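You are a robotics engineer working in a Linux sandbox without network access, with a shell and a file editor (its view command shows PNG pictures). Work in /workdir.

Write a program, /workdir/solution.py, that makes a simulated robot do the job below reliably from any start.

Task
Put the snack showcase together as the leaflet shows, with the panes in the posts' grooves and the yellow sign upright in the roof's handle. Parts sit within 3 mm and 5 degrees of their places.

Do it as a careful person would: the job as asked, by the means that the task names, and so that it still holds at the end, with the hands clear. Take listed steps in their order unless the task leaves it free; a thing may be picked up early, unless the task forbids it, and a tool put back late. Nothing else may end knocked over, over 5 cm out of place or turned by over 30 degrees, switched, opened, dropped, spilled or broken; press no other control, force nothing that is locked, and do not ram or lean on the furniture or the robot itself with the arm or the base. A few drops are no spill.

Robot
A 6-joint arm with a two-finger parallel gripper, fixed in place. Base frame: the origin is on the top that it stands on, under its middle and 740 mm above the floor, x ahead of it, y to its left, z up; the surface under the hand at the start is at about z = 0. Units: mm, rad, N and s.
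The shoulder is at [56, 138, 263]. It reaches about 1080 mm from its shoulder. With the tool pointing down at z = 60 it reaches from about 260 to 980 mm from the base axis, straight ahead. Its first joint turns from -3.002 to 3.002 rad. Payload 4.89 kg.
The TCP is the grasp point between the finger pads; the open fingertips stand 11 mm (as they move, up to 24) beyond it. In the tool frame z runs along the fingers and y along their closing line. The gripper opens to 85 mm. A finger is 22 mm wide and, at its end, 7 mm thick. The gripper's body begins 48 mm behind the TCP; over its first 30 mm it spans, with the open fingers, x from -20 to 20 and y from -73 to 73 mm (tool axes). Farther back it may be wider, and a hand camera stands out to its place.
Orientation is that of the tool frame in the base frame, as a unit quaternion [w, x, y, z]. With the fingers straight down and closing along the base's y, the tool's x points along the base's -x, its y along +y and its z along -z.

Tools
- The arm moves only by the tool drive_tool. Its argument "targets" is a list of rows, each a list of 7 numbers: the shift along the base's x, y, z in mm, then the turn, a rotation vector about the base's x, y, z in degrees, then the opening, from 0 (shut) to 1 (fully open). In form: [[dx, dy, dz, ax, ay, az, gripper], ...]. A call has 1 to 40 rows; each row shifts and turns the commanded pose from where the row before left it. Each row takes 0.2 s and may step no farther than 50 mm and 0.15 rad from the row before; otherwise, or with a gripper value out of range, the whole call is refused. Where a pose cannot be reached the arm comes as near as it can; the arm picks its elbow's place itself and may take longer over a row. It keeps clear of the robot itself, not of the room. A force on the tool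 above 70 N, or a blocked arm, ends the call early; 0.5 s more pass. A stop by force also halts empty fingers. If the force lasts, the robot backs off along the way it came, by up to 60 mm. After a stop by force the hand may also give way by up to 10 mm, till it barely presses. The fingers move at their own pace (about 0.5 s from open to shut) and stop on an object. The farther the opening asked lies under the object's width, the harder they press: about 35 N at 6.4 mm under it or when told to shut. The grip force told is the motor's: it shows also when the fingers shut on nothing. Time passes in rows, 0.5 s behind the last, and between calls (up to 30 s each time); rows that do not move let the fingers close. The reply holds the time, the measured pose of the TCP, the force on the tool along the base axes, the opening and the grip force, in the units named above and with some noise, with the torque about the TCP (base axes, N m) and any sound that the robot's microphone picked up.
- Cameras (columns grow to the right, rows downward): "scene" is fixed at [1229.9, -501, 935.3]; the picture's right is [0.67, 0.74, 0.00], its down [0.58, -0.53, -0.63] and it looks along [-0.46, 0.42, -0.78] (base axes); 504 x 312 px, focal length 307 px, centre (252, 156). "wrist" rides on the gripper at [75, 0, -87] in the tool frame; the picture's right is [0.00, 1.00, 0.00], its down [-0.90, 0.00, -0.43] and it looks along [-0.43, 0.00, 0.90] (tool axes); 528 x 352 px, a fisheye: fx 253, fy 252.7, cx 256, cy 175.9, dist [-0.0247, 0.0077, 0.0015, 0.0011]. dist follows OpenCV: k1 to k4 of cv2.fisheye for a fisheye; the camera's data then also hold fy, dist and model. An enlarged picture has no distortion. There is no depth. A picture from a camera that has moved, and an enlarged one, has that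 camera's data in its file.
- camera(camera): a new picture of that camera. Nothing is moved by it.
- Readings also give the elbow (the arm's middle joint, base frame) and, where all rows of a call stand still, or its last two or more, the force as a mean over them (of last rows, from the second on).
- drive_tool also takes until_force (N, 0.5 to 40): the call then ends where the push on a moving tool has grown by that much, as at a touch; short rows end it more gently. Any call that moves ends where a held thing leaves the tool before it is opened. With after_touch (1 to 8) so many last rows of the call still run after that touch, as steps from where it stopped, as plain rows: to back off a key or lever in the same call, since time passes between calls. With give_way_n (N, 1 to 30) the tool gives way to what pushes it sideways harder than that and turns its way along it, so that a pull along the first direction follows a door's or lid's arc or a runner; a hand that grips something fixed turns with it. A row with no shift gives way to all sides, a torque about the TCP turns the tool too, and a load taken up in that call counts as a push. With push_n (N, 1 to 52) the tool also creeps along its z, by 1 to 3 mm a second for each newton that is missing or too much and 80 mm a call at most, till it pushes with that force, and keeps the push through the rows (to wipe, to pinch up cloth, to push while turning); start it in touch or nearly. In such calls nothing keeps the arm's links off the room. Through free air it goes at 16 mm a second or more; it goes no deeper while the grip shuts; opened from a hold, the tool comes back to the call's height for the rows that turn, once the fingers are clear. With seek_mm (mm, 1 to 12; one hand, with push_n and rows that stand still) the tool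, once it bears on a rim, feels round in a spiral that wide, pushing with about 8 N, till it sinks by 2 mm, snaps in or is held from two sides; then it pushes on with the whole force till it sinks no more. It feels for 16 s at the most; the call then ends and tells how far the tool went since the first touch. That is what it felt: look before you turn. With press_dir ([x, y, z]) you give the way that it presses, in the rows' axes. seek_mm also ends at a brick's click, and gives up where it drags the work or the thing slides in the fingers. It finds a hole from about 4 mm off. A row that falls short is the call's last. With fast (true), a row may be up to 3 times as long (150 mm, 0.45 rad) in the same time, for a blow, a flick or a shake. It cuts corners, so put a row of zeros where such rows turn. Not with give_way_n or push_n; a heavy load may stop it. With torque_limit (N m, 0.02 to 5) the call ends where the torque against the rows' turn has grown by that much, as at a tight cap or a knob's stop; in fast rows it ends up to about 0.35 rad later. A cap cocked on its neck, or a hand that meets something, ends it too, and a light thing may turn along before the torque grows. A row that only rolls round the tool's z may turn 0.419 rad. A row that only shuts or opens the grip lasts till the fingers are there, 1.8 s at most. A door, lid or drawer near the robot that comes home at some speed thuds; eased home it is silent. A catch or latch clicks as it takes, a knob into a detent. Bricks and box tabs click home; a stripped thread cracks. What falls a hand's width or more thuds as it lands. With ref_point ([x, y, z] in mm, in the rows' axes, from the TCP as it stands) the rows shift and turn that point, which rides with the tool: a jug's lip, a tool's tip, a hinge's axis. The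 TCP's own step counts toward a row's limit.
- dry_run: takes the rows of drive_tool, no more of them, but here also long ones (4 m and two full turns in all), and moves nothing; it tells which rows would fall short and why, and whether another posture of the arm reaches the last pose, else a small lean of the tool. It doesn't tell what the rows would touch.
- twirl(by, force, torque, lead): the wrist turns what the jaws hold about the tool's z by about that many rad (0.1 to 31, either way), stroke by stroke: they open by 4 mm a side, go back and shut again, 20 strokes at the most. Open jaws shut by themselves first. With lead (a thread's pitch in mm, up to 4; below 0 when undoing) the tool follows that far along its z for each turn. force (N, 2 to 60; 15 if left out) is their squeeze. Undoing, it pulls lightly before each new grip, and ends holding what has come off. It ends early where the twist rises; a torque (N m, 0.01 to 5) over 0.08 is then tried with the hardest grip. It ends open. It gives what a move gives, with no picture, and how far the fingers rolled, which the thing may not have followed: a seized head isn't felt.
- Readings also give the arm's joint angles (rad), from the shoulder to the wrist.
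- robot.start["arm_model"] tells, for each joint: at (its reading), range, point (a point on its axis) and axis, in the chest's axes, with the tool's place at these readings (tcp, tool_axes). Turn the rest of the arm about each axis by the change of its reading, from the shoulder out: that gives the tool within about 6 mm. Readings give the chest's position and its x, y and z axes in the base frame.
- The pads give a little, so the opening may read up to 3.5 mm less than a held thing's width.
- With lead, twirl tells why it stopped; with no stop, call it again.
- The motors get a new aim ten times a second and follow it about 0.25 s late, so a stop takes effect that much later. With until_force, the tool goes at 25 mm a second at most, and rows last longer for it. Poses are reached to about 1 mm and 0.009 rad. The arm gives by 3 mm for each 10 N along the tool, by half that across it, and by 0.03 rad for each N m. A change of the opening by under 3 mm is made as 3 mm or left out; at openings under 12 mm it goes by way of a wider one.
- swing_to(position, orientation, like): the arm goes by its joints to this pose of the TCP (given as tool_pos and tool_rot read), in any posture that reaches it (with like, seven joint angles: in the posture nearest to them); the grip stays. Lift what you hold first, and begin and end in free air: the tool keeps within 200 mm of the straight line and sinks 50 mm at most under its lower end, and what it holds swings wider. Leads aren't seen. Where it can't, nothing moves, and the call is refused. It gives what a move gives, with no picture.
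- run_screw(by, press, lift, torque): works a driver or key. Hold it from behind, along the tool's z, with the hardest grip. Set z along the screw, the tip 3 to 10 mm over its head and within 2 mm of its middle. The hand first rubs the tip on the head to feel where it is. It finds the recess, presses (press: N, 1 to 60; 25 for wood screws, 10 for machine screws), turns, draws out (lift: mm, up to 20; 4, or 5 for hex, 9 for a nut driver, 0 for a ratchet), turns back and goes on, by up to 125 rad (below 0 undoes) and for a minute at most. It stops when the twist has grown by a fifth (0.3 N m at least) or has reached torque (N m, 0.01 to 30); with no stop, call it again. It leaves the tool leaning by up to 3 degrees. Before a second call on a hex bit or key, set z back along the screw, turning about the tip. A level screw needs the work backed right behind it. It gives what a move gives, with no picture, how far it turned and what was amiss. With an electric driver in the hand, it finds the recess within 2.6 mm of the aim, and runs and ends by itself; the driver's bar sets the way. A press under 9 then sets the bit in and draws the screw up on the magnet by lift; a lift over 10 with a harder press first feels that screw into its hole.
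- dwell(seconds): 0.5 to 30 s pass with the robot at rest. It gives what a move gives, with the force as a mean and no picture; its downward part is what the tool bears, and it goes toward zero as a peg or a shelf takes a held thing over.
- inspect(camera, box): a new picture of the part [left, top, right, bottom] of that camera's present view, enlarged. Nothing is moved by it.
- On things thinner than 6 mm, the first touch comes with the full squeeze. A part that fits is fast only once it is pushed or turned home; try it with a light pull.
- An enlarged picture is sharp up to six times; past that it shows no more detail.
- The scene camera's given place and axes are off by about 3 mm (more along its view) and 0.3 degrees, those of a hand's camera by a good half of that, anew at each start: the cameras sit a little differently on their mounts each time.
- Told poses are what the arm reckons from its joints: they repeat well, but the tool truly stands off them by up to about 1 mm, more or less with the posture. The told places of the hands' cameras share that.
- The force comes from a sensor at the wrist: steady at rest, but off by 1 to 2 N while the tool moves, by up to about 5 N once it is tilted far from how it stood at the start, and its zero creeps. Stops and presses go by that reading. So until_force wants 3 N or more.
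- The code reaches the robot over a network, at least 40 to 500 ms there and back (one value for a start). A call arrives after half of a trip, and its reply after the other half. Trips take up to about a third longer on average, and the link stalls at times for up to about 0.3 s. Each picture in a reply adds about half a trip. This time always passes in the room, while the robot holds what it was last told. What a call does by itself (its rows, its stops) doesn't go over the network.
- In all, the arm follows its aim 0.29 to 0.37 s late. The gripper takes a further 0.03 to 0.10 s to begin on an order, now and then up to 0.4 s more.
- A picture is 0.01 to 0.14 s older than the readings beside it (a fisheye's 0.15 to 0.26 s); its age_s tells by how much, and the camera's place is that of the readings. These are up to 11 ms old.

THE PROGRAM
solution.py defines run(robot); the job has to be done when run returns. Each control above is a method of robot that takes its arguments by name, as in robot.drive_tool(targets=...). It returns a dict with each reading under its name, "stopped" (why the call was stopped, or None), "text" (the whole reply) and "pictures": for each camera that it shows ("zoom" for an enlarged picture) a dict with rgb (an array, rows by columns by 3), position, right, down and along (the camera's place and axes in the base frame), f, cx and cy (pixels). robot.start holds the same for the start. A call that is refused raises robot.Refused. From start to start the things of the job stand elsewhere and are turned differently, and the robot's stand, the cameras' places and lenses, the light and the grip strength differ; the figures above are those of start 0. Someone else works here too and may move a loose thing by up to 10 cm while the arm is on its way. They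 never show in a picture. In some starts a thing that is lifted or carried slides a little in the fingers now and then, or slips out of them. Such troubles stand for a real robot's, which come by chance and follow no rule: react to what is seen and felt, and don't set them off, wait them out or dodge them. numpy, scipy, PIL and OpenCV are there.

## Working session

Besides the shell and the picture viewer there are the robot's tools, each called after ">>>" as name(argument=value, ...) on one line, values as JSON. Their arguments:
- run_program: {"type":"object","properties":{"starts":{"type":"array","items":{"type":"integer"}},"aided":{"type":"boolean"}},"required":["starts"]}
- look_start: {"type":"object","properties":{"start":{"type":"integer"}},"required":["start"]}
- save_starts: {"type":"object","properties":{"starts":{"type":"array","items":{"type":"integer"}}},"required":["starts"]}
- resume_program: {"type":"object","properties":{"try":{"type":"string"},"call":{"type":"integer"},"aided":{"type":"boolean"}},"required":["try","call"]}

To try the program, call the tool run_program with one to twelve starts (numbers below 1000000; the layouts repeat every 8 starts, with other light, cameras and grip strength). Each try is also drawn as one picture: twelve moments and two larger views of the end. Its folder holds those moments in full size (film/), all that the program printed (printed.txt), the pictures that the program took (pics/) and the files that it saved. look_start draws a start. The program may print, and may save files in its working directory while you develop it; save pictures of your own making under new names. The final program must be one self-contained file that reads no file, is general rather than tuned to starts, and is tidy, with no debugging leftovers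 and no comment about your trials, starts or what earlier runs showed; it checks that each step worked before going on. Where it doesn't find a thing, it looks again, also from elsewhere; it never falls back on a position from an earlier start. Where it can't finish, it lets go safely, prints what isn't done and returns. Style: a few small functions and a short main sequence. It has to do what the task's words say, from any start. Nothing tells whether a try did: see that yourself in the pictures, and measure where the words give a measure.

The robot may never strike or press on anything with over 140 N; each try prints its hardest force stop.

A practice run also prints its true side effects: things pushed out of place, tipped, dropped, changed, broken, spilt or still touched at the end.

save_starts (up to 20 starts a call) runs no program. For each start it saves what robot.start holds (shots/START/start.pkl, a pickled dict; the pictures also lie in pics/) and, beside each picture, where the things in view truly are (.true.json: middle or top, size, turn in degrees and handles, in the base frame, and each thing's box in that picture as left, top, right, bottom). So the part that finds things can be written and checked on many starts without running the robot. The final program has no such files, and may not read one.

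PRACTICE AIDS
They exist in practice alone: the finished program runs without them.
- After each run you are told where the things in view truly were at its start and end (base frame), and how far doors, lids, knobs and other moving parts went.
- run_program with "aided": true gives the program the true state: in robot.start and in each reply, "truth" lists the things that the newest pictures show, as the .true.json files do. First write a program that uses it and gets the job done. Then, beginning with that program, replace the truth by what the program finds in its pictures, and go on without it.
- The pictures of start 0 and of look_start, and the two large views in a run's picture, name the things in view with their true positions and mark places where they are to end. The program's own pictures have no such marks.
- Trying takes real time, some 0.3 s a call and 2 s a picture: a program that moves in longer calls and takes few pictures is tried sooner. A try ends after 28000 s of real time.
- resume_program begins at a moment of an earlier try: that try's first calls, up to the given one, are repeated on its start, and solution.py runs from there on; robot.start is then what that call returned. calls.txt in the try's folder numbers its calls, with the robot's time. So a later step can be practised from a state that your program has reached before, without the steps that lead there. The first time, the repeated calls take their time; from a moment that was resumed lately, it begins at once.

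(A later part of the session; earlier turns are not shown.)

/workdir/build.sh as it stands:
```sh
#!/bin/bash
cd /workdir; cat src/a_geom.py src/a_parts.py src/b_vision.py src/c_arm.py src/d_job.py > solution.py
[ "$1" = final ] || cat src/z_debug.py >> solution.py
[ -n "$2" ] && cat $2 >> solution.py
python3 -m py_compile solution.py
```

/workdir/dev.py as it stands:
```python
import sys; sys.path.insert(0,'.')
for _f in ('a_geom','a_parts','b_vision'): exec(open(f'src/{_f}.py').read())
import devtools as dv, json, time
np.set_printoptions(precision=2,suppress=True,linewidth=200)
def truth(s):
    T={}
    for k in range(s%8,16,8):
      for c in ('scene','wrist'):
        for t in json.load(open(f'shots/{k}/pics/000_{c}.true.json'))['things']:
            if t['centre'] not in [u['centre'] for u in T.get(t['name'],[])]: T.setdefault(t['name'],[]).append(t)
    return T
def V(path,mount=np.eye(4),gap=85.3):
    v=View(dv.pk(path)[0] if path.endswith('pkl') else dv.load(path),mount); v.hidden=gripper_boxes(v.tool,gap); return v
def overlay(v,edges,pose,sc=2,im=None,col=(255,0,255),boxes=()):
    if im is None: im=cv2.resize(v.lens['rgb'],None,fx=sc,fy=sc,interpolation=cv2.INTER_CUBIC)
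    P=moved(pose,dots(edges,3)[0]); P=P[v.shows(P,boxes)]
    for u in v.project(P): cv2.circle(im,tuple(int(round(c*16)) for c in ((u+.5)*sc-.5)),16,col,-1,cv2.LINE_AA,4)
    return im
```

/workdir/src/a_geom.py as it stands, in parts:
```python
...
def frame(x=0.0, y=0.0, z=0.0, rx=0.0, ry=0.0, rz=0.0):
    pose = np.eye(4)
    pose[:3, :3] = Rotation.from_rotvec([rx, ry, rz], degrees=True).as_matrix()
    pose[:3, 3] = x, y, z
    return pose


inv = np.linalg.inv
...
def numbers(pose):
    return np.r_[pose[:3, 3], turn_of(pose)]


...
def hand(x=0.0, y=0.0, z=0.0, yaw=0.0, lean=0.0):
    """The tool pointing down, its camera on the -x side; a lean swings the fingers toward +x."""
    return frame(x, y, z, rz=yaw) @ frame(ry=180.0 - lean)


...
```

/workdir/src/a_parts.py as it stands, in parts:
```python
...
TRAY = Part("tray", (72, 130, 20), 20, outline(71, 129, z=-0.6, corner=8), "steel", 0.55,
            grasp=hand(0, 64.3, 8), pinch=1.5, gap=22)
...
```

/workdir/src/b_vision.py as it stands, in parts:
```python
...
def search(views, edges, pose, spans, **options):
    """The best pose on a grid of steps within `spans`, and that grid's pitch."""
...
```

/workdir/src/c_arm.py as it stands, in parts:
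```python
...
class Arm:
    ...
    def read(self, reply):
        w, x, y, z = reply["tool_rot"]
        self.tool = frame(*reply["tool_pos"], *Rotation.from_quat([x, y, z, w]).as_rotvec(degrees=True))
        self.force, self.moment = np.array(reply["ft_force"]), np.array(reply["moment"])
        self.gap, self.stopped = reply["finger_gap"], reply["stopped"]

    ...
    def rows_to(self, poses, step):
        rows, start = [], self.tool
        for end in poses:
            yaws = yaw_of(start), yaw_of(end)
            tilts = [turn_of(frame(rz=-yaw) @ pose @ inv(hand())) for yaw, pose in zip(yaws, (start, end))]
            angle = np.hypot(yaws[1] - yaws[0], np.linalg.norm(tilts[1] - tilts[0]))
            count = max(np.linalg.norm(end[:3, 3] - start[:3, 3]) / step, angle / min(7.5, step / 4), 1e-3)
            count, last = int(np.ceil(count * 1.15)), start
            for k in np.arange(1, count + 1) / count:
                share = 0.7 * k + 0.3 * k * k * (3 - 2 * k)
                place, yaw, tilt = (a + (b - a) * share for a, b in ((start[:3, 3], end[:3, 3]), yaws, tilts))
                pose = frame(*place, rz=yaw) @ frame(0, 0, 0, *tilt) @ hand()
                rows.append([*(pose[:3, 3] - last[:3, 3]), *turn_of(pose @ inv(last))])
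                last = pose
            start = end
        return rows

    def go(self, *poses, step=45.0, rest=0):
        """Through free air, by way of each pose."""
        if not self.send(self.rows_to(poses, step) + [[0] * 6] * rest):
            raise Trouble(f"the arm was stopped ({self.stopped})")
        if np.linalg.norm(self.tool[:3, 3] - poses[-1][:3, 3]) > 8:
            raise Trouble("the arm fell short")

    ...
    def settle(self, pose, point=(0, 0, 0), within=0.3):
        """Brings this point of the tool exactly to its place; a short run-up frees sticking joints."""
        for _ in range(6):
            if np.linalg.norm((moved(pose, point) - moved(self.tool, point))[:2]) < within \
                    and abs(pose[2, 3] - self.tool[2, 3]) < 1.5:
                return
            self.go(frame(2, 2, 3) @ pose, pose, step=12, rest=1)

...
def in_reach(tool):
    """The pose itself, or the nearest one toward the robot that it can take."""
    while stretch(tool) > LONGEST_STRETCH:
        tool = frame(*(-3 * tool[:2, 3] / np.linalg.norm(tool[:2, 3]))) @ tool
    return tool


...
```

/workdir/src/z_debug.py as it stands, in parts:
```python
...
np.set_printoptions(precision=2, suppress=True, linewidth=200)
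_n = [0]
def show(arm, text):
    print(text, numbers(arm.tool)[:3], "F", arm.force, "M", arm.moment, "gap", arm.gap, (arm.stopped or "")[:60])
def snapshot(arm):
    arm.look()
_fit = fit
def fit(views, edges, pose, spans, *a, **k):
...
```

>>> run_program(starts=[1,4])

```text
start 1: the program crashed; ended at 168 s after 89 calls; force stops 0; side effects: none; picture: runs/011_start1/film.png
truly, at the start (base frame, mm): showcase base middle [599.0, -116.0, 29.0], turned 2.0 degrees; water pan middle [268.0, -2.0, 14.0], turned 15.0 degrees; snack tray middle [811.0, -232.0, 10.0], turned 6.0 degrees; snack tray middle [917.0, -243.0, 10.0], turned -5.0 degrees; snack tray middle [1079.0, -191.0, 10.0], turned 19.0 degrees; corner post middle [475.0, 49.0, 84.0], turned 1.0 degrees; corner post middle [535.0, 50.0, 84.0], turned 1.0 degrees; corner post middle [595.0, 51.0, 84.0], turned 1.0 degrees; corner post middle [655.0, 53.0, 84.0], turned 1.0 degrees; short pane middle [890.0, -72.0, 70.0], turned -3.0 degrees; short pane middle [892.0, -39.0, 70.0], turned -3.0 degrees; long pane middle [894.0, -6.0, 70.0], turned -3.0 degrees; long pane middle [896.0, 27.0, 70.0], turned -3.0 degrees; showcase roof middle [261.0, -189.0, 20.0], turned 2.0 degrees; snack sign middle [888.0, -107.0, 36.0], turned -3.0 degrees; leaflet middle [376.0, 244.0, 133.0], turned -2.0 degrees
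truly, at the end (base frame, mm): showcase base middle [599.0, -116.0, 29.0], turned 2.0 degrees; water pan middle [598.0, -115.0, 36.0], turned 2.0 degrees; snack tray middle [600.0, -115.0, 62.0], turned 2.0 degrees; snack tray middle [523.0, -118.0, 62.0], turned 2.0 degrees; snack tray middle [1079.0, -191.0, 10.0], turned 19.0 degrees; corner post middle [475.0, 49.0, 84.0], turned 1.0 degrees; corner post middle [535.0, 50.0, 84.0], turned 1.0 degrees; corner post middle [595.0, 51.0, 84.0], turned 1.0 degrees; corner post middle [655.0, 53.0, 84.0], turned 1.0 degrees; short pane middle [890.0, -72.0, 70.0], turned -3.0 degrees; short pane middle [892.0, -39.0, 70.0], turned -3.0 degrees; long pane middle [894.0, -6.0, 70.0], turned -3.0 degrees; long pane middle [896.0, 27.0, 70.0], turned -3.0 degrees; showcase roof middle [261.0, -189.0, 20.0], turned 2.0 degrees; snack sign middle [888.0, -107.0, 36.0], turned -3.0 degrees; pane stand middle [892.0, -41.0, 13.0], turned -3.0 degrees
 [-0.82 -2.03  0.19 -0.03  0.21  0.62] sup 1.00
  fit9 n=4 [ 811.62 -231.52   20.42] [-0.  0.] 6.6 d [-0.83 -0.32  0.42 -0.    0.   -0.01] sup 1.00
grab tray [ 804.1 -167.1   28.2] F [0.1 0.1 2.9] M [ 0.01 -0.02  0.  ] gap 2.8 
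  fit10 n=4 [597.92 -51.08 109.62] [  -0.   -179.96] 1.75 d [-0.71 -0.11  0.96  0.01  0.33  0.  ] sup 1.00
in hand [597.2  -50.99 110.58] F [-0.6 -0.6 -0.2] M [ 0.12 -0.08 -0.01] gap 2.8 
hover [597.7 -50.8  92.5] F [-0.2 -1.2  0.6] M [ 0.21 -0.02 -0.01] gap 2.8 
lower tray True [ 0.35  0.18 -0.51 -0.12 -0.1  -0.08]
down [598.  -50.8  80.1] F [-0.2 -1.3  1.5] M [ 0.16 -0.01 -0.01] gap 2.8 stopped in row 5: the force on the tool changed by as much a
  fit11 n=4 [ 917.26 -242.46   20.05] [-0.02  0.3 ] -4.5 d [-3.57 -1.84  0.05 -0.02  0.3   1.5 ] sup 1.00
  fit12 n=4 [ 917.36 -242.99   20.59] [-0.  0.] -4.59 d [ 0.14 -0.52  0.59 -0.    0.   -0.09] sup 1.00
grab tray [ 922.7 -178.6   28.1] F [ 0.4 -0.6  1.4] M [ 0.08  0.   -0.03] gap 2.8 
  fit13 n=4 [520.79 -53.66 109.5 ] [   0.  -179.7] 1.55 d [-0.86 -0.13  1.07 -0.01  0.28  0.03] sup 1.00
in hand [519.93 -53.56 110.57] F [ 0.1 -0.5  0.1] M [0.12 0.02 0.  ] gap 2.8 
hover [519.3 -53.4  93.1] F [-0.7 -0.9 -0.4] M [ 0.16 -0.1   0.  ] gap 2.8 
lower tray True [ 0.99 -0.79 -0.28 -0.23  0.01  0.15]
down [520.2 -54.2  80.1] F [-1.2 -0.7  1.4] M [ 0.14 -0.13 -0.01] gap 2.8 stopped in row 6: the force on the tool changed by as much a
TROUBLE do_tray the arm fell short
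Traceback (most recent call last):
  File "solution.py", line 667, in run
    step(arm, views, base, *details)
    ~~~~^^^^^^^^^^^^^^^^^^^^^^^^^^^^
  File "solution.py", line 574, in do_tray
    travel(arm, raised(hook, 40), 200)
    ~~~~~~^^^^^^^^^^^^^^^^^^^^^^^^^^^^
  File "solution.py", line 432, in travel
    arm.go(*way, step=step, rest=2)
    ~~~~~~^^^^^^^^^^^^^^^^^^^^^^^^^
  File "solution.py", line 377, in go
    raise Trouble("the arm fell short")
<run_path>.Trouble: the arm fell short

During handling of the above exception, another exception occurred:

Traceback (most recent call last):
  File "solution.py", line 676, in run
    arm.go(raised(arm.tool, 60))
    ~~~~~~^^^^^^^^^^^^^^^^^^^^^^
  File "solution.py", line 377, in go
    raise Trouble("the arm fell short")
<run_path>.Trouble: the arm fell short

start 4: the program crashed; ended at 174 s after 88 calls; force stops 0; side effects: none; picture: runs/011_start4/film.png
truly, at the start (base frame, mm): showcase base middle [592.0, -176.0, 29.0], turned -9.0 degrees; water pan middle [298.0, -34.0, 14.0], turned -6.0 degrees; snack tray middle [816.0, -262.0, 10.0], turned -5.0 degrees; snack tray middle [915.0, -306.0, 10.0], turned 1.0 degrees; snack tray middle [1040.0, -283.0, 10.0], turned 22.0 degrees; corner post middle [576.0, 28.0, 84.0], turned -3.0 degrees; corner post middle [636.0, 25.0, 84.0], turned -3.0 degrees; corner post middle [696.0, 21.0, 84.0], turned -3.0 degrees; corner post middle [756.0, 18.0, 84.0], turned -3.0 degrees; short pane middle [917.0, -45.0, 70.0], turned -19.0 degrees; short pane middle [927.0, -14.0, 70.0], turned -19.0 degrees; long pane middle [938.0, 18.0, 70.0], turned -19.0 degrees; long pane middle [948.0, 49.0, 70.0], turned -19.0 degrees; showcase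 roof middle [254.0, -238.0, 20.0], turned 6.0 degrees; snack sign middle [906.0, -78.0, 36.0], turned -19.0 degrees; post block middle [666.0, 23.0, 12.0], turned -3.0 degrees
truly, at the end (base frame, mm): showcase base middle [592.0, -176.0, 29.0], turned -9.0 degrees; water pan middle [591.0, -176.0, 36.0], turned -8.0 degrees; snack tray middle [594.0, -175.0, 62.0], turned -9.0 degrees; snack tray middle [515.0, -164.0, 62.0], turned -9.0 degrees; snack tray middle [1040.0, -283.0, 10.0], turned 22.0 degrees; corner post middle [576.0, 28.0, 84.0], turned -3.0 degrees; corner post middle [636.0, 25.0, 84.0], turned -3.0 degrees; corner post middle [696.0, 21.0, 84.0], turned -3.0 degrees; corner post middle [756.0, 18.0, 84.0], turned -3.0 degrees; short pane middle [917.0, -45.0, 70.0], turned -19.0 degrees; short pane middle [927.0, -14.0, 70.0], turned -19.0 degrees; long pane middle [938.0, 18.0, 70.0], turned -19.0 degrees; long pane middle [948.0, 49.0, 70.0], turned -19.0 degrees; showcase roof middle [254.0, -238.0, 20.0], turned 6.0 degrees; snack sign middle [906.0, -78.0, 36.0], turned -19.0 degrees; pane stand middle [927.0, -15.0, 13.0], turned -19.0 degrees
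.71] sup 1.00
  fit9 n=4 [ 816.09 -262.51   20.41] [-0.  0.] -5.33 d [ 0.13 -1.39  0.41 -0.    0.   -0.04] sup 1.00
grab tray [ 822.2 -198.5   29.1] F [ 0.1 -0.1  3.1] M [ 0.03 -0.04  0.04] gap 2.8 
  fit10 n=4 [ 603.86 -112.62  112.74] [  0.   179.83] -8.85 d [-1.02 -0.09 -0.26 -0.09  0.19  0.11] sup 1.00
in hand [ 602.87 -112.38  112.47] F [-0.1 -0.5 -0.5] M [ 0.13 -0.02  0.02] gap 2.8 
hover [ 602.4 -112.6   94.3] F [-0.1  0.  -0.6] M [ 0.05 -0.03  0.01] gap 2.8 
lower tray True [ 0.61  0.16 -1.13 -0.11 -0.02 -0.  ]
down [ 603.5 -112.2   81. ] F [ 0.  -0.6  0.9] M [ 0.07 -0.05  0.  ] gap 2.8 stopped in row 5: the force on the tool changed by as much a
  fit11 n=4 [ 915.14 -306.03   19.96] [ 0.  -0.2] 0.52 d [ -0.25 -11.03  -0.04   0.    -0.2   -1.48] sup 1.00
  fit12 n=4 [ 915.24 -306.68   20.62] [-0. -0.] 0.49 d [ 0.1  -0.65  0.62 -0.   -0.   -0.02] sup 1.00
grab tray [ 914.9 -243.1   29.2] F [-0.8 -0.2  2.6] M [ 0.03 -0.07  0.  ] gap 2.8 
  fit13 n=4 [ 526.   -100.26  113.01] [  -0.  -179.9] -9.1 d [-0.83 -0.09 -0.57 -0.11  0.14  0.12] sup 1.00
in hand [ 525.19 -100.04  112.44] F [ 0.  -0.2 -0.8] M [ 0.07 -0.01  0.  ] gap 2.8 
hover [ 525.3 -100.4   94.5] F [-0.1  0.  -0.8] M [ 0.05 -0.02  0.01] gap 2.8 
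lower tray True [ 0.24 -0.15 -1.44 -0.1  -0.12 -0.23]
down [ 525.8 -100.6   80.8] F [-0.1 -0.4  1.1] M [ 0.08 -0.04  0.01] gap 2.8 stopped in row 5: the force on the tool changed by as much a
TROUBLE do_tray the arm fell short
Traceback (most recent call last):
  File "solution.py", line 667, in run
    step(arm, views, base, *details)
    ~~~~^^^^^^^^^^^^^^^^^^^^^^^^^^^^
  File "solution.py", line 574, in do_tray
    travel(arm, raised(hook, 40), 200)
    ~~~~~~^^^^^^^^^^^^^^^^^^^^^^^^^^^^
  File "solution.py", line 432, in travel
    arm.go(*way, step=step, rest=2)
    ~~~~~~^^^^^^^^^^^^^^^^^^^^^^^^^
  File "solution.py", line 377, in go
    raise Trouble("the arm fell short")
<run_path>.Trouble: the arm fell short

During handling of the above exception, another exception occurred:

Traceback (most recent call last):
  File "solution.py", line 676, in run
    arm.go(raised(arm.tool, 60))
    ~~~~~~^^^^^^^^^^^^^^^^^^^^^^
  File "solution.py", line 377, in go
    raise Trouble("the arm fell short")
<run_path>.Trouble: the arm fell short
```

```bash
cd /workdir && python3 - <<'E'
s=open('/workdir/src/c_arm.py').read()
s=s.replace("pose = frame(*place, rz=yaw) @ frame(0, 0, 0, *tilt) @ hand()","pose = in_reach(frame(*place, rz=yaw) @ frame(0, 0, 0, *tilt) @ hand())")
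s=s.replace("self.go(frame(2, 2, 3) @ pose, pose, step=12, rest=1)","self.go(frame(z=6, rz=0.2) @ pose, pose, step=16, rest=1)")
s=s.replace("tool = frame(*(-3 * tool[:2, 3] / np.linalg.norm(tool[:2, 3]))) @ tool","tool = frame(*(-tool[:2, 3] / np.linalg.norm(tool[:2, 3]))) @ tool")
open('/workdir/src/c_arm.py','w').write(s)
s=open('/workdir/src/z_debug.py').read()
s=s.replace("_n = [0]\n","""_n = [0]
import builtins as _b
def print(*a):
    with open("log.txt", "a") as f: _b.print(*a, file=f)
""")
open('/workdir/src/z_debug.py','w').write(s)
E
./build.sh
```

```text
(no output)
```

>>> run_program(starts=[1,4])

```text
start 1: the program ran to its end; ended at 659 s after 335 calls; force stops 0; side effects: none; picture: runs/012_start1/film.png
truly, at the start (base frame, mm): showcase base middle [599.0, -116.0, 29.0], turned 2.0 degrees; water pan middle [268.0, -2.0, 14.0], turned 15.0 degrees; snack tray middle [811.0, -232.0, 10.0], turned 6.0 degrees; snack tray middle [917.0, -243.0, 10.0], turned -5.0 degrees; snack tray middle [1079.0, -191.0, 10.0], turned 19.0 degrees; corner post middle [475.0, 49.0, 84.0], turned 1.0 degrees; corner post middle [535.0, 50.0, 84.0], turned 1.0 degrees; corner post middle [595.0, 51.0, 84.0], turned 1.0 degrees; corner post middle [655.0, 53.0, 84.0], turned 1.0 degrees; short pane middle [890.0, -72.0, 70.0], turned -3.0 degrees; short pane middle [892.0, -39.0, 70.0], turned -3.0 degrees; long pane middle [894.0, -6.0, 70.0], turned -3.0 degrees; long pane middle [896.0, 27.0, 70.0], turned -3.0 degrees; showcase roof middle [261.0, -189.0, 20.0], turned 2.0 degrees; snack sign middle [888.0, -107.0, 36.0], turned -3.0 degrees; leaflet middle [376.0, 244.0, 133.0], turned -2.0 degrees
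truly, at the end (base frame, mm): showcase base middle [599.0, -116.0, 29.0], turned 2.0 degrees; snack tray middle [600.0, -115.0, 62.0], turned 2.0 degrees; snack tray middle [521.0, -117.0, 62.0], turned 2.0 degrees; snack tray middle [678.0, -112.0, 62.0], turned 2.0 degrees; corner post middle [471.0, -200.0, 102.0], turned 2.0 degrees; corner post middle [467.0, -40.0, 102.0], turned 2.0 degrees; corner post middle [732.0, -192.0, 102.0], turned 2.0 degrees; short pane middle [469.0, -120.0, 116.0], turned 92.0 degrees; long pane middle [598.0, -36.0, 116.0], turned 2.0 degrees; long pane middle [603.0, -196.0, 116.0], turned 2.0 degrees; showcase roof middle [596.0, -115.0, 197.0], turned 2.0 degrees; snack sign middle [596.0, -115.0, 233.0], turned 2.0 degrees

start 4: the program ran to its end; ended at 745 s after 369 calls; force stops 0; side effects: none; picture: runs/012_start4/film.png
truly, at the start (base frame, mm): showcase base middle [592.0, -176.0, 29.0], turned -9.0 degrees; water pan middle [298.0, -34.0, 14.0], turned -6.0 degrees; snack tray middle [816.0, -262.0, 10.0], turned -5.0 degrees; snack tray middle [915.0, -306.0, 10.0], turned 1.0 degrees; snack tray middle [1040.0, -283.0, 10.0], turned 22.0 degrees; corner post middle [576.0, 28.0, 84.0], turned -3.0 degrees; corner post middle [636.0, 25.0, 84.0], turned -3.0 degrees; corner post middle [696.0, 21.0, 84.0], turned -3.0 degrees; corner post middle [756.0, 18.0, 84.0], turned -3.0 degrees; short pane middle [917.0, -45.0, 70.0], turned -19.0 degrees; short pane middle [927.0, -14.0, 70.0], turned -19.0 degrees; long pane middle [938.0, 18.0, 70.0], turned -19.0 degrees; long pane middle [948.0, 49.0, 70.0], turned -19.0 degrees; showcase roof middle [254.0, -238.0, 20.0],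 turned 6.0 degrees; snack sign middle [906.0, -78.0, 36.0], turned -19.0 degrees; post block middle [666.0, 23.0, 12.0], turned -3.0 degrees
truly, at the end (base frame, mm): showcase base middle [592.0, -176.0, 29.0], turned -9.0 degrees; snack tray middle [594.0, -176.0, 62.0], turned -9.0 degrees; snack tray middle [514.0, -170.0, 62.0], turned -9.0 degrees; snack tray middle [670.0, -188.0, 62.0], turned -9.0 degrees; corner post middle [452.0, -236.0, 102.0], turned -8.0 degrees; corner post middle [709.0, -275.0, 102.0], turned -9.0 degrees; corner post middle [756.0, 18.0, 84.0], turned -3.0 degrees; short pane middle [721.0, -196.0, 116.0], turned 81.0 degrees; long pane middle [580.0, -255.0, 116.0], turned -9.0 degrees; showcase roof middle [592.0, -176.0, 192.0], turned -9.0 degrees; snack sign middle [593.0, -176.0, 228.0], turned -9.0 degrees
```

```bash
cd /workdir && cut -c1-170 runs/012_start1/log.txt | sed -n '30,200p' | grep -v '^hover'
```

```text
down [519.7 -53.8  80.1] F [-0.3 -0.2  1.9] M [ 0.06 -0.09  0.  ] gap 2.8 stopped in row 5: the force on the tool changed by as much a
False False
  fit14 n=4 [ 913.85 -242.22   20.05] [-0.01  0.14] 23.44 d [ 0.14 -4.61  0.05 -0.01  0.14  1.44] sup 1.00
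  fit15 n=4 [ 913.36 -242.44   20.5 ] [-0. -0.] 23.51 d [-0.54 -0.01  0.5  -0.   -0.    0.07] sup 0.95
grab tray [ 887.6 -183.    28.1] F [ 0.3 -1.   1.4] M [ 0.08  0.   -0.02] gap 2.8 
  fit16 n=4 [677.47 -48.37 110.43] [   0.   -179.81] 2.04 d [-0.85 -0.16  1.21  0.08  0.29 -0.05] sup 0.97
in hand [676.61 -48.23 111.64] F [ 0.4 -0.9 -0.5] M [0.16 0.07 0.  ] gap 2.8 
lower tray True [-0.5   0.22 -0.1  -0.23 -0.32  0.05]
down [675.5 -48.2  80.4] F [ 0.2 -1.2  1.4] M [ 0.17 -0.01  0.02] gap 2.8 stopped in row 6: the force on the tool changed by as much a
  fit17 n=20 [654.88  52.77 165.42] [ 0. -0.] 1.53 d [-1.98  2.7   1.42  0.   -0.   -0.47] sup 0.75
  fit18 n=20 [654.99  52.63 165.24] [ 0. -0.] 1.5 d [ 0.11 -0.14  1.24  0.   -0.   -0.03] sup 0.67
grab post [655.   52.5 153.1] F [ 0.1 -0.7  0.6] M [ 0.12  0.02 -0.01] gap 20.0 
  fit19 n=24 [729.15 -31.29 201.9 ] [   0.   -178.93] 1.86 d [-1.23 -0.05 10.01 -0.05  0.92  0.01] sup 0.80
in hand [727.94 -31.3  211.91] F [-0.9 -0.2  0.8] M [ 0.02 -0.1  -0.01] gap 20.0 
lower post True [-0.   -0.36  1.43  0.   -0.   -0.06]
down [727.  -31.4 171.2] F [-0.8 -0.5  1.1] M [ 0.   -0.13  0.  ] gap 20.0 stopped in row 12: the force on the tool changed by as much 
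  fit20 n=20 [594.96  51.27 165.35] [ 0. -0.] 1.53 d [-1.91  3.29  1.35  0.   -0.   -0.47] sup 0.75
  fit21 n=20 [595.17  51.34 165.42] [-0. -0.] 1.46 d [ 0.21  0.07  1.42 -0.   -0.   -0.07] sup 0.67
grab post [595.1  51.  152.8] F [-0.9 -0.8  0.5] M [ 0.14 -0.09  0.  ] gap 20.0 
  fit22 n=24 [ 733.44 -191.35  216.32] [   0.  -179.8] 1.86 d [-0.28 -0.1  -4.51  0.03  0.2  -0.06] sup 0.93
in hand [ 733.16 -191.24  211.8 ] F [ 0.  -0.9  0.2] M [0.1  0.03 0.  ] gap 20.0 
lower post True [-0.01 -0.34  1.33 -0.    0.    0.17]
down [ 732.2 -191.3  170.8] F [-0.7 -0.9  1.4] M [ 0.1  -0.06 -0.01] gap 20.0 stopped in row 12: the force on the tool changed by as much 
  fit23 n=20 [534.87  50.27 165.56] [ 0. -0.] 1.48 d [-1.99  4.39  1.56  0.   -0.   -0.52] sup 0.70
  fit24 n=20 [535.05  49.72 165.3 ] [-0. -0.] 1.52 d [ 0.16 -0.55  1.3  -0.   -0.    0.05] sup 0.73
grab post [535.4  49.7 153.1] F [-0.5 -1.2  1.1] M [ 0.19 -0.05  0.  ] gap 20.0 
  fit25 n=24 [466.91 -40.46 213.52] [  0.   179.34] 1.74 d [ 1.07 -0.11 -1.83  0.12 -0.44  0.07] sup 0.98
in hand [467.99 -40.3  211.69] F [-0.1 -0.6  0.9] M [ 0.06 -0.02  0.  ] gap 20.0 
lower post True [-0.7  -0.38  1.53  0.11 -0.57 -0.06]
down [466.9 -40.  171.3] F [-1.2 -0.1  1.5] M [ 0.12 -0.25  0.  ] gap 20.0 stopped in row 12: the force on the tool changed by as much 
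  fit26 n=20 [475.06  48.55 165.7 ] [ 0. -0.] 1.5 d [-1.83  4.76  1.7   0.   -0.   -0.5 ] sup 0.77
  fit27 n=20 [475.04  48.61 165.12] [ 0. -0.] 1.52 d [-0.01  0.05  1.12  0.   -0.    0.02] sup 0.68
grab post [475.2  48.8 153.3] F [-1.1 -0.3 -0.2] M [ 0.02 -0.14 -0.01] gap 20.0 
  fit28 n=24 [ 472.99 -199.68  214.02] [ -0.   179.49] 1.99 d [-0.14 -0.06 -1.95  0.22 -0.16  0.01] sup 1.00
in hand [ 472.86 -199.62  212.07] F [-1.2 -1.1 -0.4] M [ 0.16 -0.16 -0.02] gap 20.0 
lower post True [ 0.36  0.49  1.43 -0.35  0.12  0.05]
down [ 472.9 -199.1  171.4] F [-0.4 -0.7  1.6] M [ 0.21 -0.07 -0.02] gap 20.0 stopped in row 12: the force on the tool changed by as much 
  fit29 n=4 [892.21 -40.44  25.89] [0.09 0.03] -3.04 d [ 7.43 -6.19 -0.11  0.09  0.03 -1.04] sup 0.69
  fit30 n=6 [888.97 -69.2  132.91] [-1.45 -0.07] -3.01 d [-1.71  1.11  0.02 -1.45 -0.07  0.03] sup 0.73
grab short pane [890.5 -72.  128.3] F [ 0.1 -1.6  0.8] M [ 0.09 -0.03  0.  ] gap 4.1 
lower short pane True [ 0.11 -0.24 -0.67  0.07 -0.05  0.01]
down [ 470.  -119.5  174.3] F [ 0.6 -0.4  1.3] M [ 0.01  0.1  -0.01] gap 4.1 stopped in row 40: the force on the tool changed by as much 
  fit31 n=4 [891.94 -40.49  25.81] [0.03 0.06] -2.99 d [ 7.16 -6.24 -0.19  0.03  0.06 -0.99] sup 0.72
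  fit32 n=6 [891.07 -36.5  132.99] [-1.43 -0.07] -3.05 d [-1.07  0.94  0.18 -1.43 -0.07 -0.06] sup 0.76
grab short pane [892.1 -39.1 128. ] F [ 1.1 -2.2  0.1] M [0.14 0.14 0.  ] gap 4.1 
lower short pane True [-0.38  0.46 -0.67 -0.32 -0.07 -0.14]
down [ 729.2 -111.3  174. ] F [ 0.9 -1.9  1.1] M [0.21 0.12 0.03] gap 4.1 stopped in row 40: the force on the tool changed by as much 
  fit33 n=4 [892.2  -40.18  25.57] [0.03 0.07] -2.96 d [ 7.41 -5.93 -0.43  0.03  0.07 -0.96] sup 0.76
  fit34 n=6 [893.37  -3.84 133.66] [-2.4  -0.07] -3.04 d [-0.71  0.36  1.09 -2.4  -0.06 -0.09] sup 0.95
grab long pane [894.   -5.8 128.1] F [-0.4 -1.6  0.7] M [ 0.11 -0.03  0.03] gap 4.1 
lower long pane True [ 0.61 -0.09 -0.47  0.13 -0.09 -0.01]
down [597.7 -35.4 174.3] F [ 0.5 -1.3  0.8] M [ 0.13 -0.04  0.02] gap 4.1 stopped in row 40: the force on the tool changed by as much 
  fit35 n=4 [892.15 -40.04  25.81] [0.04 0.08] -2.87 d [ 7.36 -5.79 -0.19  0.04  0.08 -0.87] sup 1.00
  fit36 n=6 [895.17  29.56 133.09] [-2.6   0.04] -2.9 d [-0.47  0.66  0.28 -2.6   0.04 -0.03] sup 0.97
grab long pane [895.5  27.5 127.9] F [ 0.3 -3.1  1.4] M [0.13 0.15 0.11] gap 4.1 
lower long pane True [ 0.61  0.15 -0.27 -0.14  0.12 -0.41]
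down [ 602.9 -195.1  174.3] F [-1.  -1.8 -0.8] M [ 0.25 -0.09  0.07] gap 4.1 stopped in row 40: the force on the tool changed by as much 
  fit37 n=8 [ 261.35 -188.65   13.87] [-0.17  0.08] 1.87 d [-2.7  -1.55 -2.13 -0.17  0.08 -0.13] sup 0.91
  fit38 n=8 [ 265.54 -189.15   15.97] [-0.  0.] 0.37 d [ 4.17 -0.64 -0.03 -0.    0.   -1.5 ] sup 0.68
grab roof [ 269.2 -189.    44.6] F [-1.2 -0.3  0.9] M [ 0.1  -0.23 -0.04] gap 22.0 
  fit39 n=8 [ 599.22 -116.46  252.79] [   0.01 -160.4 ] 2.07 d [ 3.    0.07  4.23  0.02  0.16 -0.18] sup 0.98
in hand [ 603.45 -116.39  255.78] F [-0.3 -0.4 -4.2] M [ 0.01 -0.05  0.  ] gap 22.0 
lower roof True [ 0.51  0.31  4.83  0.09 -0.11 -0.05]
down [ 603.8 -114.9  221.1] F [-1.1 -0.4 -2.8] M [ 0.01 -0.06 -0.01] gap 22.0 stopped in row 7: the force on the tool changed by as much a
  fit40 n=8 [ 596.96 -114.85  191.55] [-0.07 -0.85] 2.06 d [-2.72  0.54  3.88 -0.06 -0.85  0.17] sup 0.92
  fit41 n=4 [891.85 -39.77  25.85] [0.09 0.09] -2.97 d [ 7.04 -5.52 -0.15  0.09  0.09 -0.97] sup 0.99
  fit42 n=6 [ 902.23 -106.45   66.11] [-2.18 -0.01] -2.92 d [13.83 -3.06  0.25 -2.18 -0.01  0.06] sup 0.76
grab sign [ 888.4 -104.1   66.2] F [-0.4 -2.   0.5] M [ 0.18 -0.04  0.05] gap 2.8 
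lower sign True [ 0.25  0.05  3.35  0.04 -0.22 -0.31]
down [ 597.1 -114.8  264.1] F [ 0.1 -1.5  1.3] M [0.22 0.06 0.05] gap 2.8 stopped in row 9: the force on the tool changed by as much a
```

View /workdir/runs/012_start1/film.png

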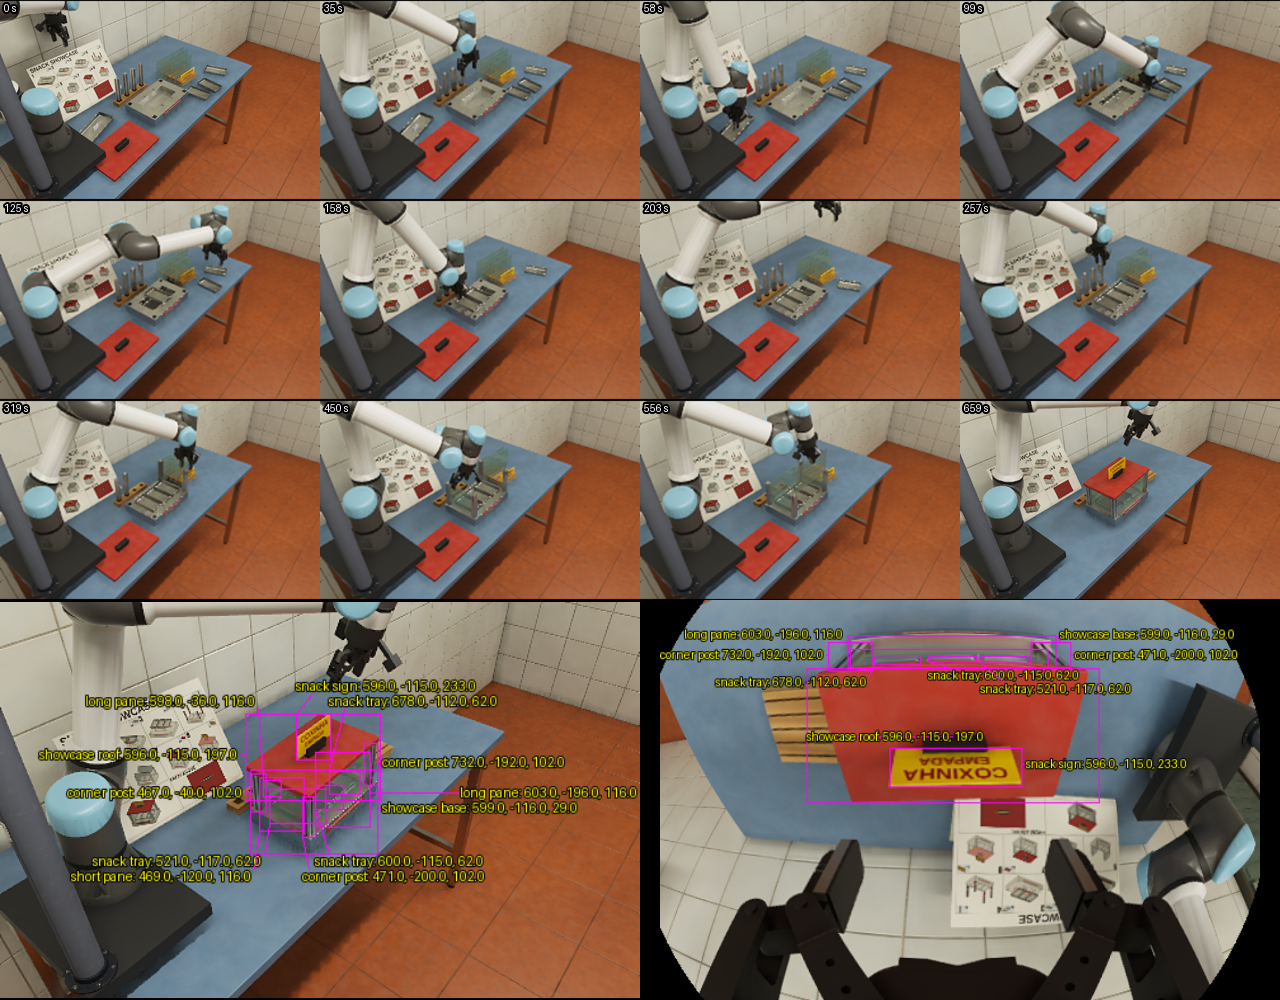

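```bash
cd /workdir
cut -c1-170 runs/012_start4/log.txt | sed -n '16,200p' | grep -v '^hover' | grep -v "^down"| sed -e 's/F \[.*gap/gap/' | head -90
```

```text
  fit9 n=4 [ 816.12 -262.4    20.59] [-0.  0.] -5.35 d [-0.21 -0.61  0.59 -0.    0.   -0.04] sup 1.00
grab tray [ 822.  -198.9   29.1] gap 2.8 
  fit10 n=4 [ 603.63 -112.13  112.59] [  -0.  -179.7] -8.91 d [-0.84 -0.1  -0.34 -0.09  0.18  0.13] sup 1.00
in hand [ 602.82 -111.9   112.24] gap 2.8 
lower tray True [ 0.54 -0.46 -1.18  0.01  0.01  0.02]
  fit11 n=4 [ 915.37 -306.02   20.05] [ 0.01 -0.19] 0.53 d [ -0.01 -11.02   0.05   0.01  -0.19  -1.47] sup 1.00
  fit12 n=4 [ 915.3  -306.63   20.76] [-0.  0.] 0.45 d [-0.07 -0.61  0.76 -0.    0.   -0.08] sup 1.00
grab tray [ 915.1 -242.7   29.3] gap 2.8 
  fit13 n=4 [ 526.47 -100.54  112.89] [ -0.   179.97] -8.99 d [-1.03 -0.09 -0.73 -0.11  0.09  0.13] sup 0.97
in hand [ 525.47 -100.28  112.16] gap 2.8 
lower tray True [-0.13 -0.13 -1.66 -0.1  -0.01 -0.09]
False False
  fit14 n=4 [ 914.08 -310.79   21.16] [-0.04  0.04] 28.43 d [-2.49 -3.    1.16 -0.04  0.04  2.43] sup 1.00
  fit15 n=4 [ 915.47 -314.11   19.4 ] [ 0. -0.] 28.39 d [-0.35 -3.59 -0.6   0.   -0.   -0.04] sup 1.00
grab tray [ 885.3 -257.2   29.5] gap 2.8 
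  fit16 n=4 [ 680.83 -124.29  113.79] [ -0.   179.49] -8.67 d [ 0.08 -0.07 -1.39 -0.09 -0.06  0.14] sup 0.97
in hand [ 680.92 -124.24  112.39] gap 2.8 
lower tray True [ 0.09 -0.77 -1.61  0.04 -0.12 -0.21]
  fit17 n=20 [741.55   5.46 164.2 ] [ 0. -0.] -4.83 d [10.21 -1.07  0.2   0.   -0.    1.17] sup 0.46
  fit18 n=20 [744.03   5.44 164.01] [ 0. -0.] -1.71 d [ 2.47  0.19  0.01  0.   -0.    3.12] sup 0.42
TROUBLE do_post it has gone
  fit19 n=20 [742.52   5.25 162.91] [-0.  0.] -3.83 d [11.2  -1.18 -1.09 -0.    0.    2.17] sup 0.42
  fit20 n=20 [744.4    4.55 163.94] [0. 0.] -0.79 d [ 1.92 -0.57 -0.06  0.    0.    3.04] sup 0.44
TROUBLE do_post it has gone
  fit21 n=20 [742.56   5.06 162.89] [0. 0.] -4.26 d [11.25 -1.37 -1.11  0.    0.    1.74] sup 0.50
  fit22 n=20 [744.22   4.78 164.37] [ 0. -0.] -2.28 d [ 1.68 -0.16  0.37  0.   -0.    1.98] sup 0.45
TROUBLE do_post it has gone
  fit23 n=20 [695.29  21.87 166.23] [ 0. -0.] -3.26 d [ 2.2   3.    2.23  0.   -0.   -1.26] sup 0.68
  fit24 n=20 [695.55  21.85 165.69] [-0. -0.] -3.27 d [ 0.26 -0.01  1.69 -0.   -0.   -0.01] sup 0.63
grab post [695.8  22.3 152.8] gap 20.0 
  fit25 n=24 [ 710.02 -274.75  199.06] [  0.   179.86] -8.73 d [-0.67 -0.07 12.96 -0.01  0.02 -0.04] sup 0.79
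in hand [ 709.34 -274.54  212.01] gap 20.0 
lower post True [ 0.14  0.33  1.12 -0.1   0.    0.02]
  fit26 n=20 [635.44  24.96 165.96] [-0. -0.] -3.27 d [ 2.28  4.    1.96 -0.   -0.   -1.27] sup 0.69
  fit27 n=20 [635.61  25.   165.51] [ 0. -0.] -3.28 d [ 0.17  0.04  1.51  0.   -0.   -0.01] sup 0.62
grab post [635.8  25.  154.3] gap 20.0 
  fit28 n=24 [477.39 -76.84 199.94] [   0.   -179.74] -8.61 d [-0.9   0.04 13.78  0.02  0.43 -0.06] sup 0.76
in hand [476.45 -76.8  213.73] gap 20.0 
lower post True [ 0.85 -0.22  0.93 -0.13  0.11  0.14]
  fit29 n=20 [575.84  28.37 166.02] [ 0. -0.] -3.24 d [ 2.6   5.33  2.02  0.   -0.   -1.24] sup 0.67
  fit30 n=20 [575.76  28.45 165.93] [ 0. -0.] -3.28 d [-0.08  0.08  1.93  0.   -0.   -0.04] sup 0.62
grab post [575.8  28.5 153.6] gap 20.0 
  fit31 n=24 [ 452.53 -235.02  217.3 ] [ -0.   179.74] -9.02 d [-0.37  0.05 -4.55  0.21 -0.14  0.07] sup 1.00
in hand [ 452.17 -235.01  212.75] gap 20.0 
lower post True [ 0.3  -0.31  0.63  0.01  0.   -0.21]
  fit32 n=4 [927.01 -14.7   26.52] [0.03 0.16] -18.66 d [-1.39 -5.4   0.52  0.03  0.16 -0.66] sup 0.86
  fit33 n=6 [916.12 -41.72 133.4 ] [-1.59 -0.04] -18.62 d [-1.67  0.91 -0.12 -1.59 -0.04  0.03] sup 0.76
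grab short pane [917.3 -44.6 127.9] gap 4.1 
lower short pane True [-0.02 -0.5  -1.57  0.18 -0.03 -0.13]
  fit34 n=4 [927.11 -14.81  26.76] [0.06 0.14] -18.66 d [-1.26 -5.47  0.76  0.06  0.14 -0.66] sup 0.92
  fit35 n=6 [928.19 -11.27 133.79] [-0.06 -0.06] -18.53 d [-0.11  0.7   0.03 -0.06 -0.06  0.12] sup 0.70
grab short pane [927.4 -13.8 128. ] gap 4.1 
lower short pane True [ 0.25 -0.04 -1.37  0.18  0.16 -0.13]
  fit36 n=4 [927.12 -14.74  26.76] [0.06 0.09] -18.67 d [-1.28 -5.4   0.76  0.06  0.08 -0.67] sup 0.92
  fit37 n=6 [938.28  19.81 134.73] [-2.61  0.01] -18.77 d [-0.48  0.31  0.97 -2.61  0.01 -0.1 ] sup 1.00
grab long pane [938.3  17.4 127.6] gap 4.1 
lower long pane True [ 1.02 -0.34 -1.47  0.03 -0.24  0.13]
  fit38 n=4 [927.16 -14.8   26.82] [0.1  0.05] -18.73 d [-1.22 -5.44  0.82  0.1   0.04 -0.73] sup 0.99
  fit39 n=6 [948.9   51.52 134.05] [-2.78 -0.05] -18.76 d [-0.71  0.79  0.23 -2.78 -0.05 -0.03] sup 0.97
grab long pane [948.6  48.9 128.1] gap 4.1 
lower long pane True [-0.1   0.26 -1.77  0.05 -0.1   0.01]
  fit40 n=8 [ 254.96 -238.06   13.83] [-0.22  0.02] 5.49 d [-3.03  0.26 -2.17 -0.22  0.02 -0.51] sup 0.93
  fit41 n=8 [ 254.96 -238.23   14.63] [ 0. -0.] 5.38 d [-0.02 -0.17 -1.37  0.   -0.   -0.12] sup 0.82
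grab roof [ 259.2 -237.4   45.3] gap 22.0 
  fit42 n=8 [ 596.58 -177.08  254.9 ] [   0.03 -159.84] -8.64 d [-0.35  0.05  2.52 -0.24  0.04 -0.03] sup 1.00
in hand [ 597.1  -177.21  257.39] gap 22.0 
lower roof True [ 0.12 -0.59 -0.08 -0.14 -0.09  0.03]
  fit43 n=8 [ 592.48 -176.04  186.35] [-0.16 -0.04] -8.65 d [-0.56 -0.2  -1.82 -0.16 -0.04  0.09] sup 0.99
  fit44 n=4 [927.2  -14.65  26.69] [0.12 0.03] -18.71 d [-1.22 -5.29  0.69  0.12  0.03 -0.71] sup 1.00
  fit45 n=6 [898.1  -74.6   66.75] [ 2.54 -0.02] -18.75 d [-8.33 -3.12  0.06  2.54 -0.02 -0.04] sup 0.79
grab sign [906.8 -75.9  66.7] gap 2.8 
lower sign True [ 0.3   0.03  2.35  0.03 -0.21 -0.08]
```

View /workdir/runs/012_start4/film.png

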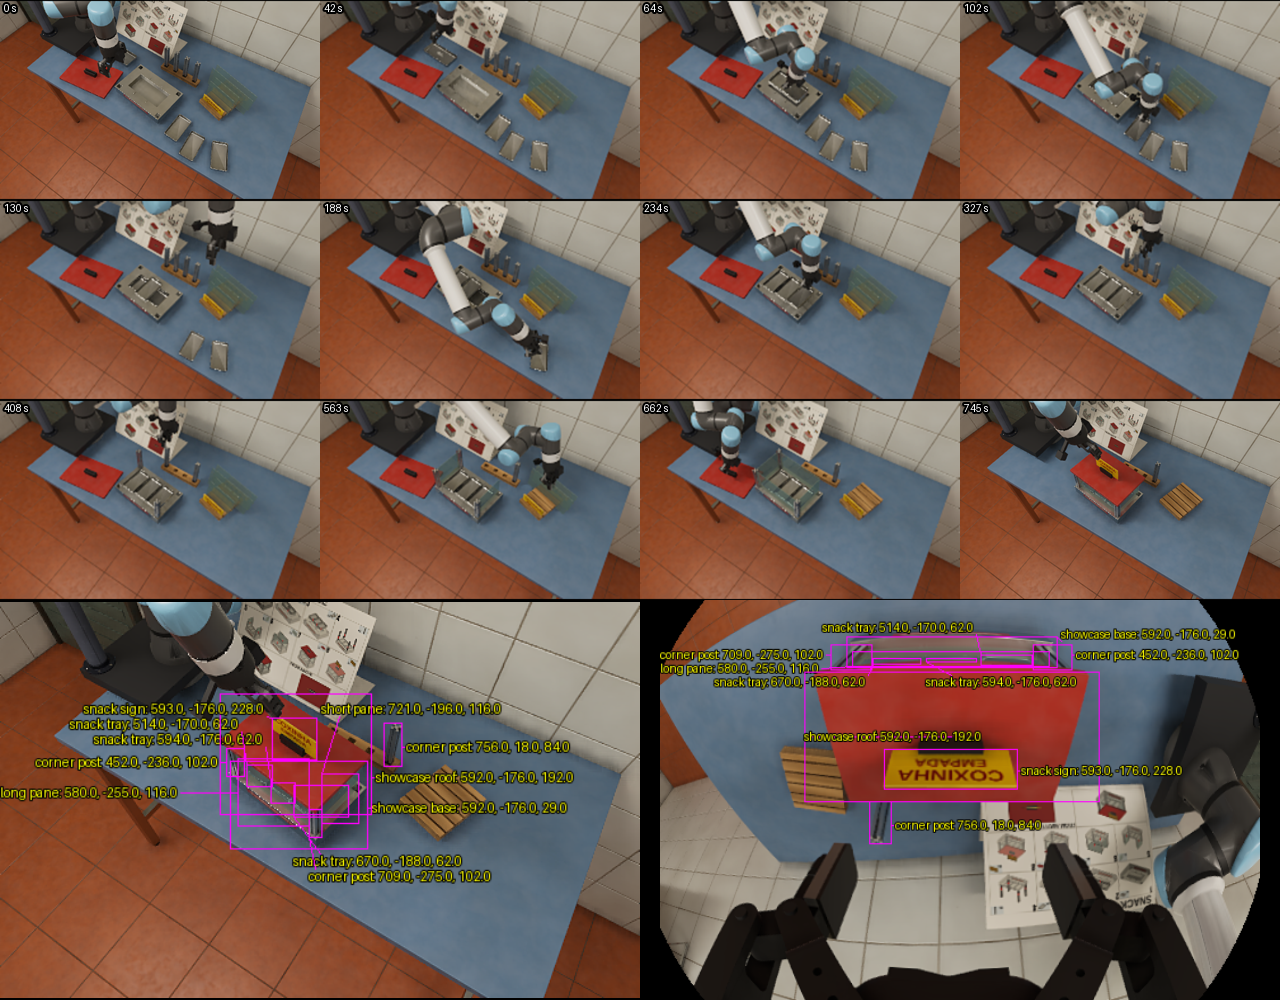

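```bash
cd /workdir && grep -E "^mount|^base" runs/012_start4/log.txt; cat > tmp/t.py <<'E'
exec(open('dev.py').read())
import glob,re
L=open('runs/012_start4/log.txt').read()
M=frame(*map(float,re.search(r'mount \[(.*?)\]',L)[1].split()[:6])); base=frame(*map(float,re.search(r'base \[(.*?)\]',L)[1].split()))
for f in sorted(glob.glob('runs/012_start4/pics/*wrist.png'))[4:22]:
    v=V(f,M)
    try:
        out=[]
        for x in (0,-78.5):
            p,s=fit([v],TRAY.edges,base@frame(x,0,20),(3,9,0,0,0,3)); out+=[numbers(inv(base)@p)[[0,1,5]],round(s,2)]
        print(f[-13:],v.tool[:3,3],*out)
    except Trouble: print(f[-13:],v.tool[:3,3])
E
python3 tmp/t.py; grep -n "tray" runs/012_start4/log.txt | head -20; sed -n 18,30p runs/012_start4/log.txt | grep -E "hover|down" | cut -c1-120
```

```text
mount [ 0.65 -0.55 -2.01  0.14 -0.13 -0.04 -3.72 -1.6   1.17  0.01 -0.07  1.26] 0.1110314996147295
base [ 593.06 -175.93   53.17    0.      0.     -8.74]
053_wrist.png [859.22 -99.83 400.13]
086_wrist.png [859.03 -99.3  399.67]
116_wrist.png [859.31 -99.14 399.32]
127_wrist.png [ 859.2  -100.    399.78]
152_wrist.png [741.26   6.17 187.24]
157_wrist.png [399.37 -99.79 430.18] [ 0.47 -4.44 -0.63] 0.83 [-77.4   -9.62   0.11] 0.83
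160_wrist.png [ 640.24 -100.11  430.51] [ 3.13  0.74 -0.27] 0.82 [-77.62  -4.17   0.01] 0.94
162_wrist.png [ 859.81 -100.02  399.58]
170_wrist.png [742.67   4.66 187.06]
175_wrist.png [399.89 -99.28 429.5 ] [ 0.5  -4.66 -0.64] 0.82 [-77.41 -10.03  -0.22] 0.83
177_wrist.png [ 639.51 -100.02  430.26] [ 2.94  0.68 -1.17] 0.68 [-77.3   -8.63   0.01] 0.82
180_wrist.png [ 859.73 -100.44  400.03]
187_wrist.png [742.85   5.39 187.18]
193_wrist.png [399.82 -99.34 429.51] [ 0.77 -4.53 -0.52] 0.81 [-77.31  -9.84  -0.37] 0.82
195_wrist.png [ 640.1  -100.22  430.37] [ 3.26  0.88 -1.65] 0.68 [-77.18  -8.8   -0.01] 0.82
197_wrist.png [ 859.65 -100.34  400.23]
279_wrist.png [ 464.99 -155.58  320.09] [ 1.48  0.51 -0.27] 0.83 [-76.14  -8.64  -0.53] 0.93
300_wrist.png [ 721.48 -196.31  320.02] [ 1.8  -2.89  0.31] 0.97 [-76.88  -4.94  -0.16] 0.91
17:grab tray [ 822.  -198.9   29.1] F [-0.3 -0.2  3.6] M [ 0.1  -0.04  0.01] gap 2.8 
21:lower tray True [ 0.54 -0.46 -1.18  0.01  0.01  0.02]
25:grab tray [ 915.1 -242.7   29.3] F [-0.3 -1.1  4.9] M [ 0.12 -0.02  0.  ] gap 2.8 
29:lower tray True [-0.13 -0.13 -1.66 -0.1  -0.01 -0.09]
34:grab tray [ 885.3 -257.2   29.5] F [ 0.3 -0.7  3.6] M [0.04 0.02 0.02] gap 2.8 
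38:lower tray True [ 0.09 -0.77 -1.61  0.04 -0.12 -0.21]
hover [ 602.9 -112.5   93.5] F [ 0.1 -0.4 -0.8] M [0.11 0.01 0.01] gap 2.8 
down [ 603.2 -112.9   81.1] F [ 0.3 -0.6  0.8] M [0.08 0.02 0.01] gap 2.8 stopped in row 5: the force on the tool change
hover [ 525.2 -100.4   95.1] F [ 0.  -0.4 -0.6] M [ 0.11 -0.01  0.  ] gap 2.8 
down [ 525.5 -100.6   80.7] F [ 0.2 -0.6  1. ] M [0.06 0.04 0.01] gap 2.8 stopped in row 6: the force on the tool change
```

```bash
cd /workdir/runs/012_start4 && ls pics | grep png | sed -n 12,30p | tr '\n' ' '; sed -n 60,100p calls.txt | awk '{printf "%s:%s:%s ",$1,$2,substr($4,1,3)}'; python3 - <<'E'
import cv2,numpy as np
a=[cv2.resize(cv2.imread(f'pics/{n}_wrist.png')[0:110,150:370],None,fx=3,fy=3,interpolation=cv2.INTER_CUBIC) for n in ('086','116','127','162')]
cv2.imwrite('../../tmp/m.png',np.vstack([np.hstack(a[:2]),np.hstack(a[2:])]))
E
```

```text
040_zoom.png 053_wrist.png 055_zoom.png 059_zoom.png 071_zoom.png 086_wrist.png 088_zoom.png 092_zoom.png 102_zoom.png 116_wrist.png 127_wrist.png 129_zoom.png 132_zoom.png 139_zoom.png 148_zoom.png 151_zoom.png 152_wrist.png 157_wrist.png 160_wrist.png 60:119.2:dri 61:121.3:dri 62:122.8:dri 63:124.5:dri 64:126.3:dri 65:130.2:dri 66:130.5:cam 67:134.9:dri 68:135.2:ins 69:137.2:dri 70:139.9:dri 71:140.1:ins 72:141.8:dri 73:143.4:dri 74:144.9:dri 75:147.2:dri 76:148.7:dri 77:150.3:dri 78:156.0:dri 79:156.2:ins 80:157.9:dri 81:159.4:dri 82:161.0:dri 83:162.5:dri 84:164.0:dri 85:165.6:dri 86:167.8:dri 87:169.3:dri 88:171.0:dri 89:172.7:dri 90:176.8:dri 91:177.1:cam 92:180.1:dri 93:187.7:dri 94:191.1:dri 95:198.6:dri 96:200.7:dri 97:202.6:dri 98:210.6:dri 99:210.8:cam 100:215.1:dri 
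```

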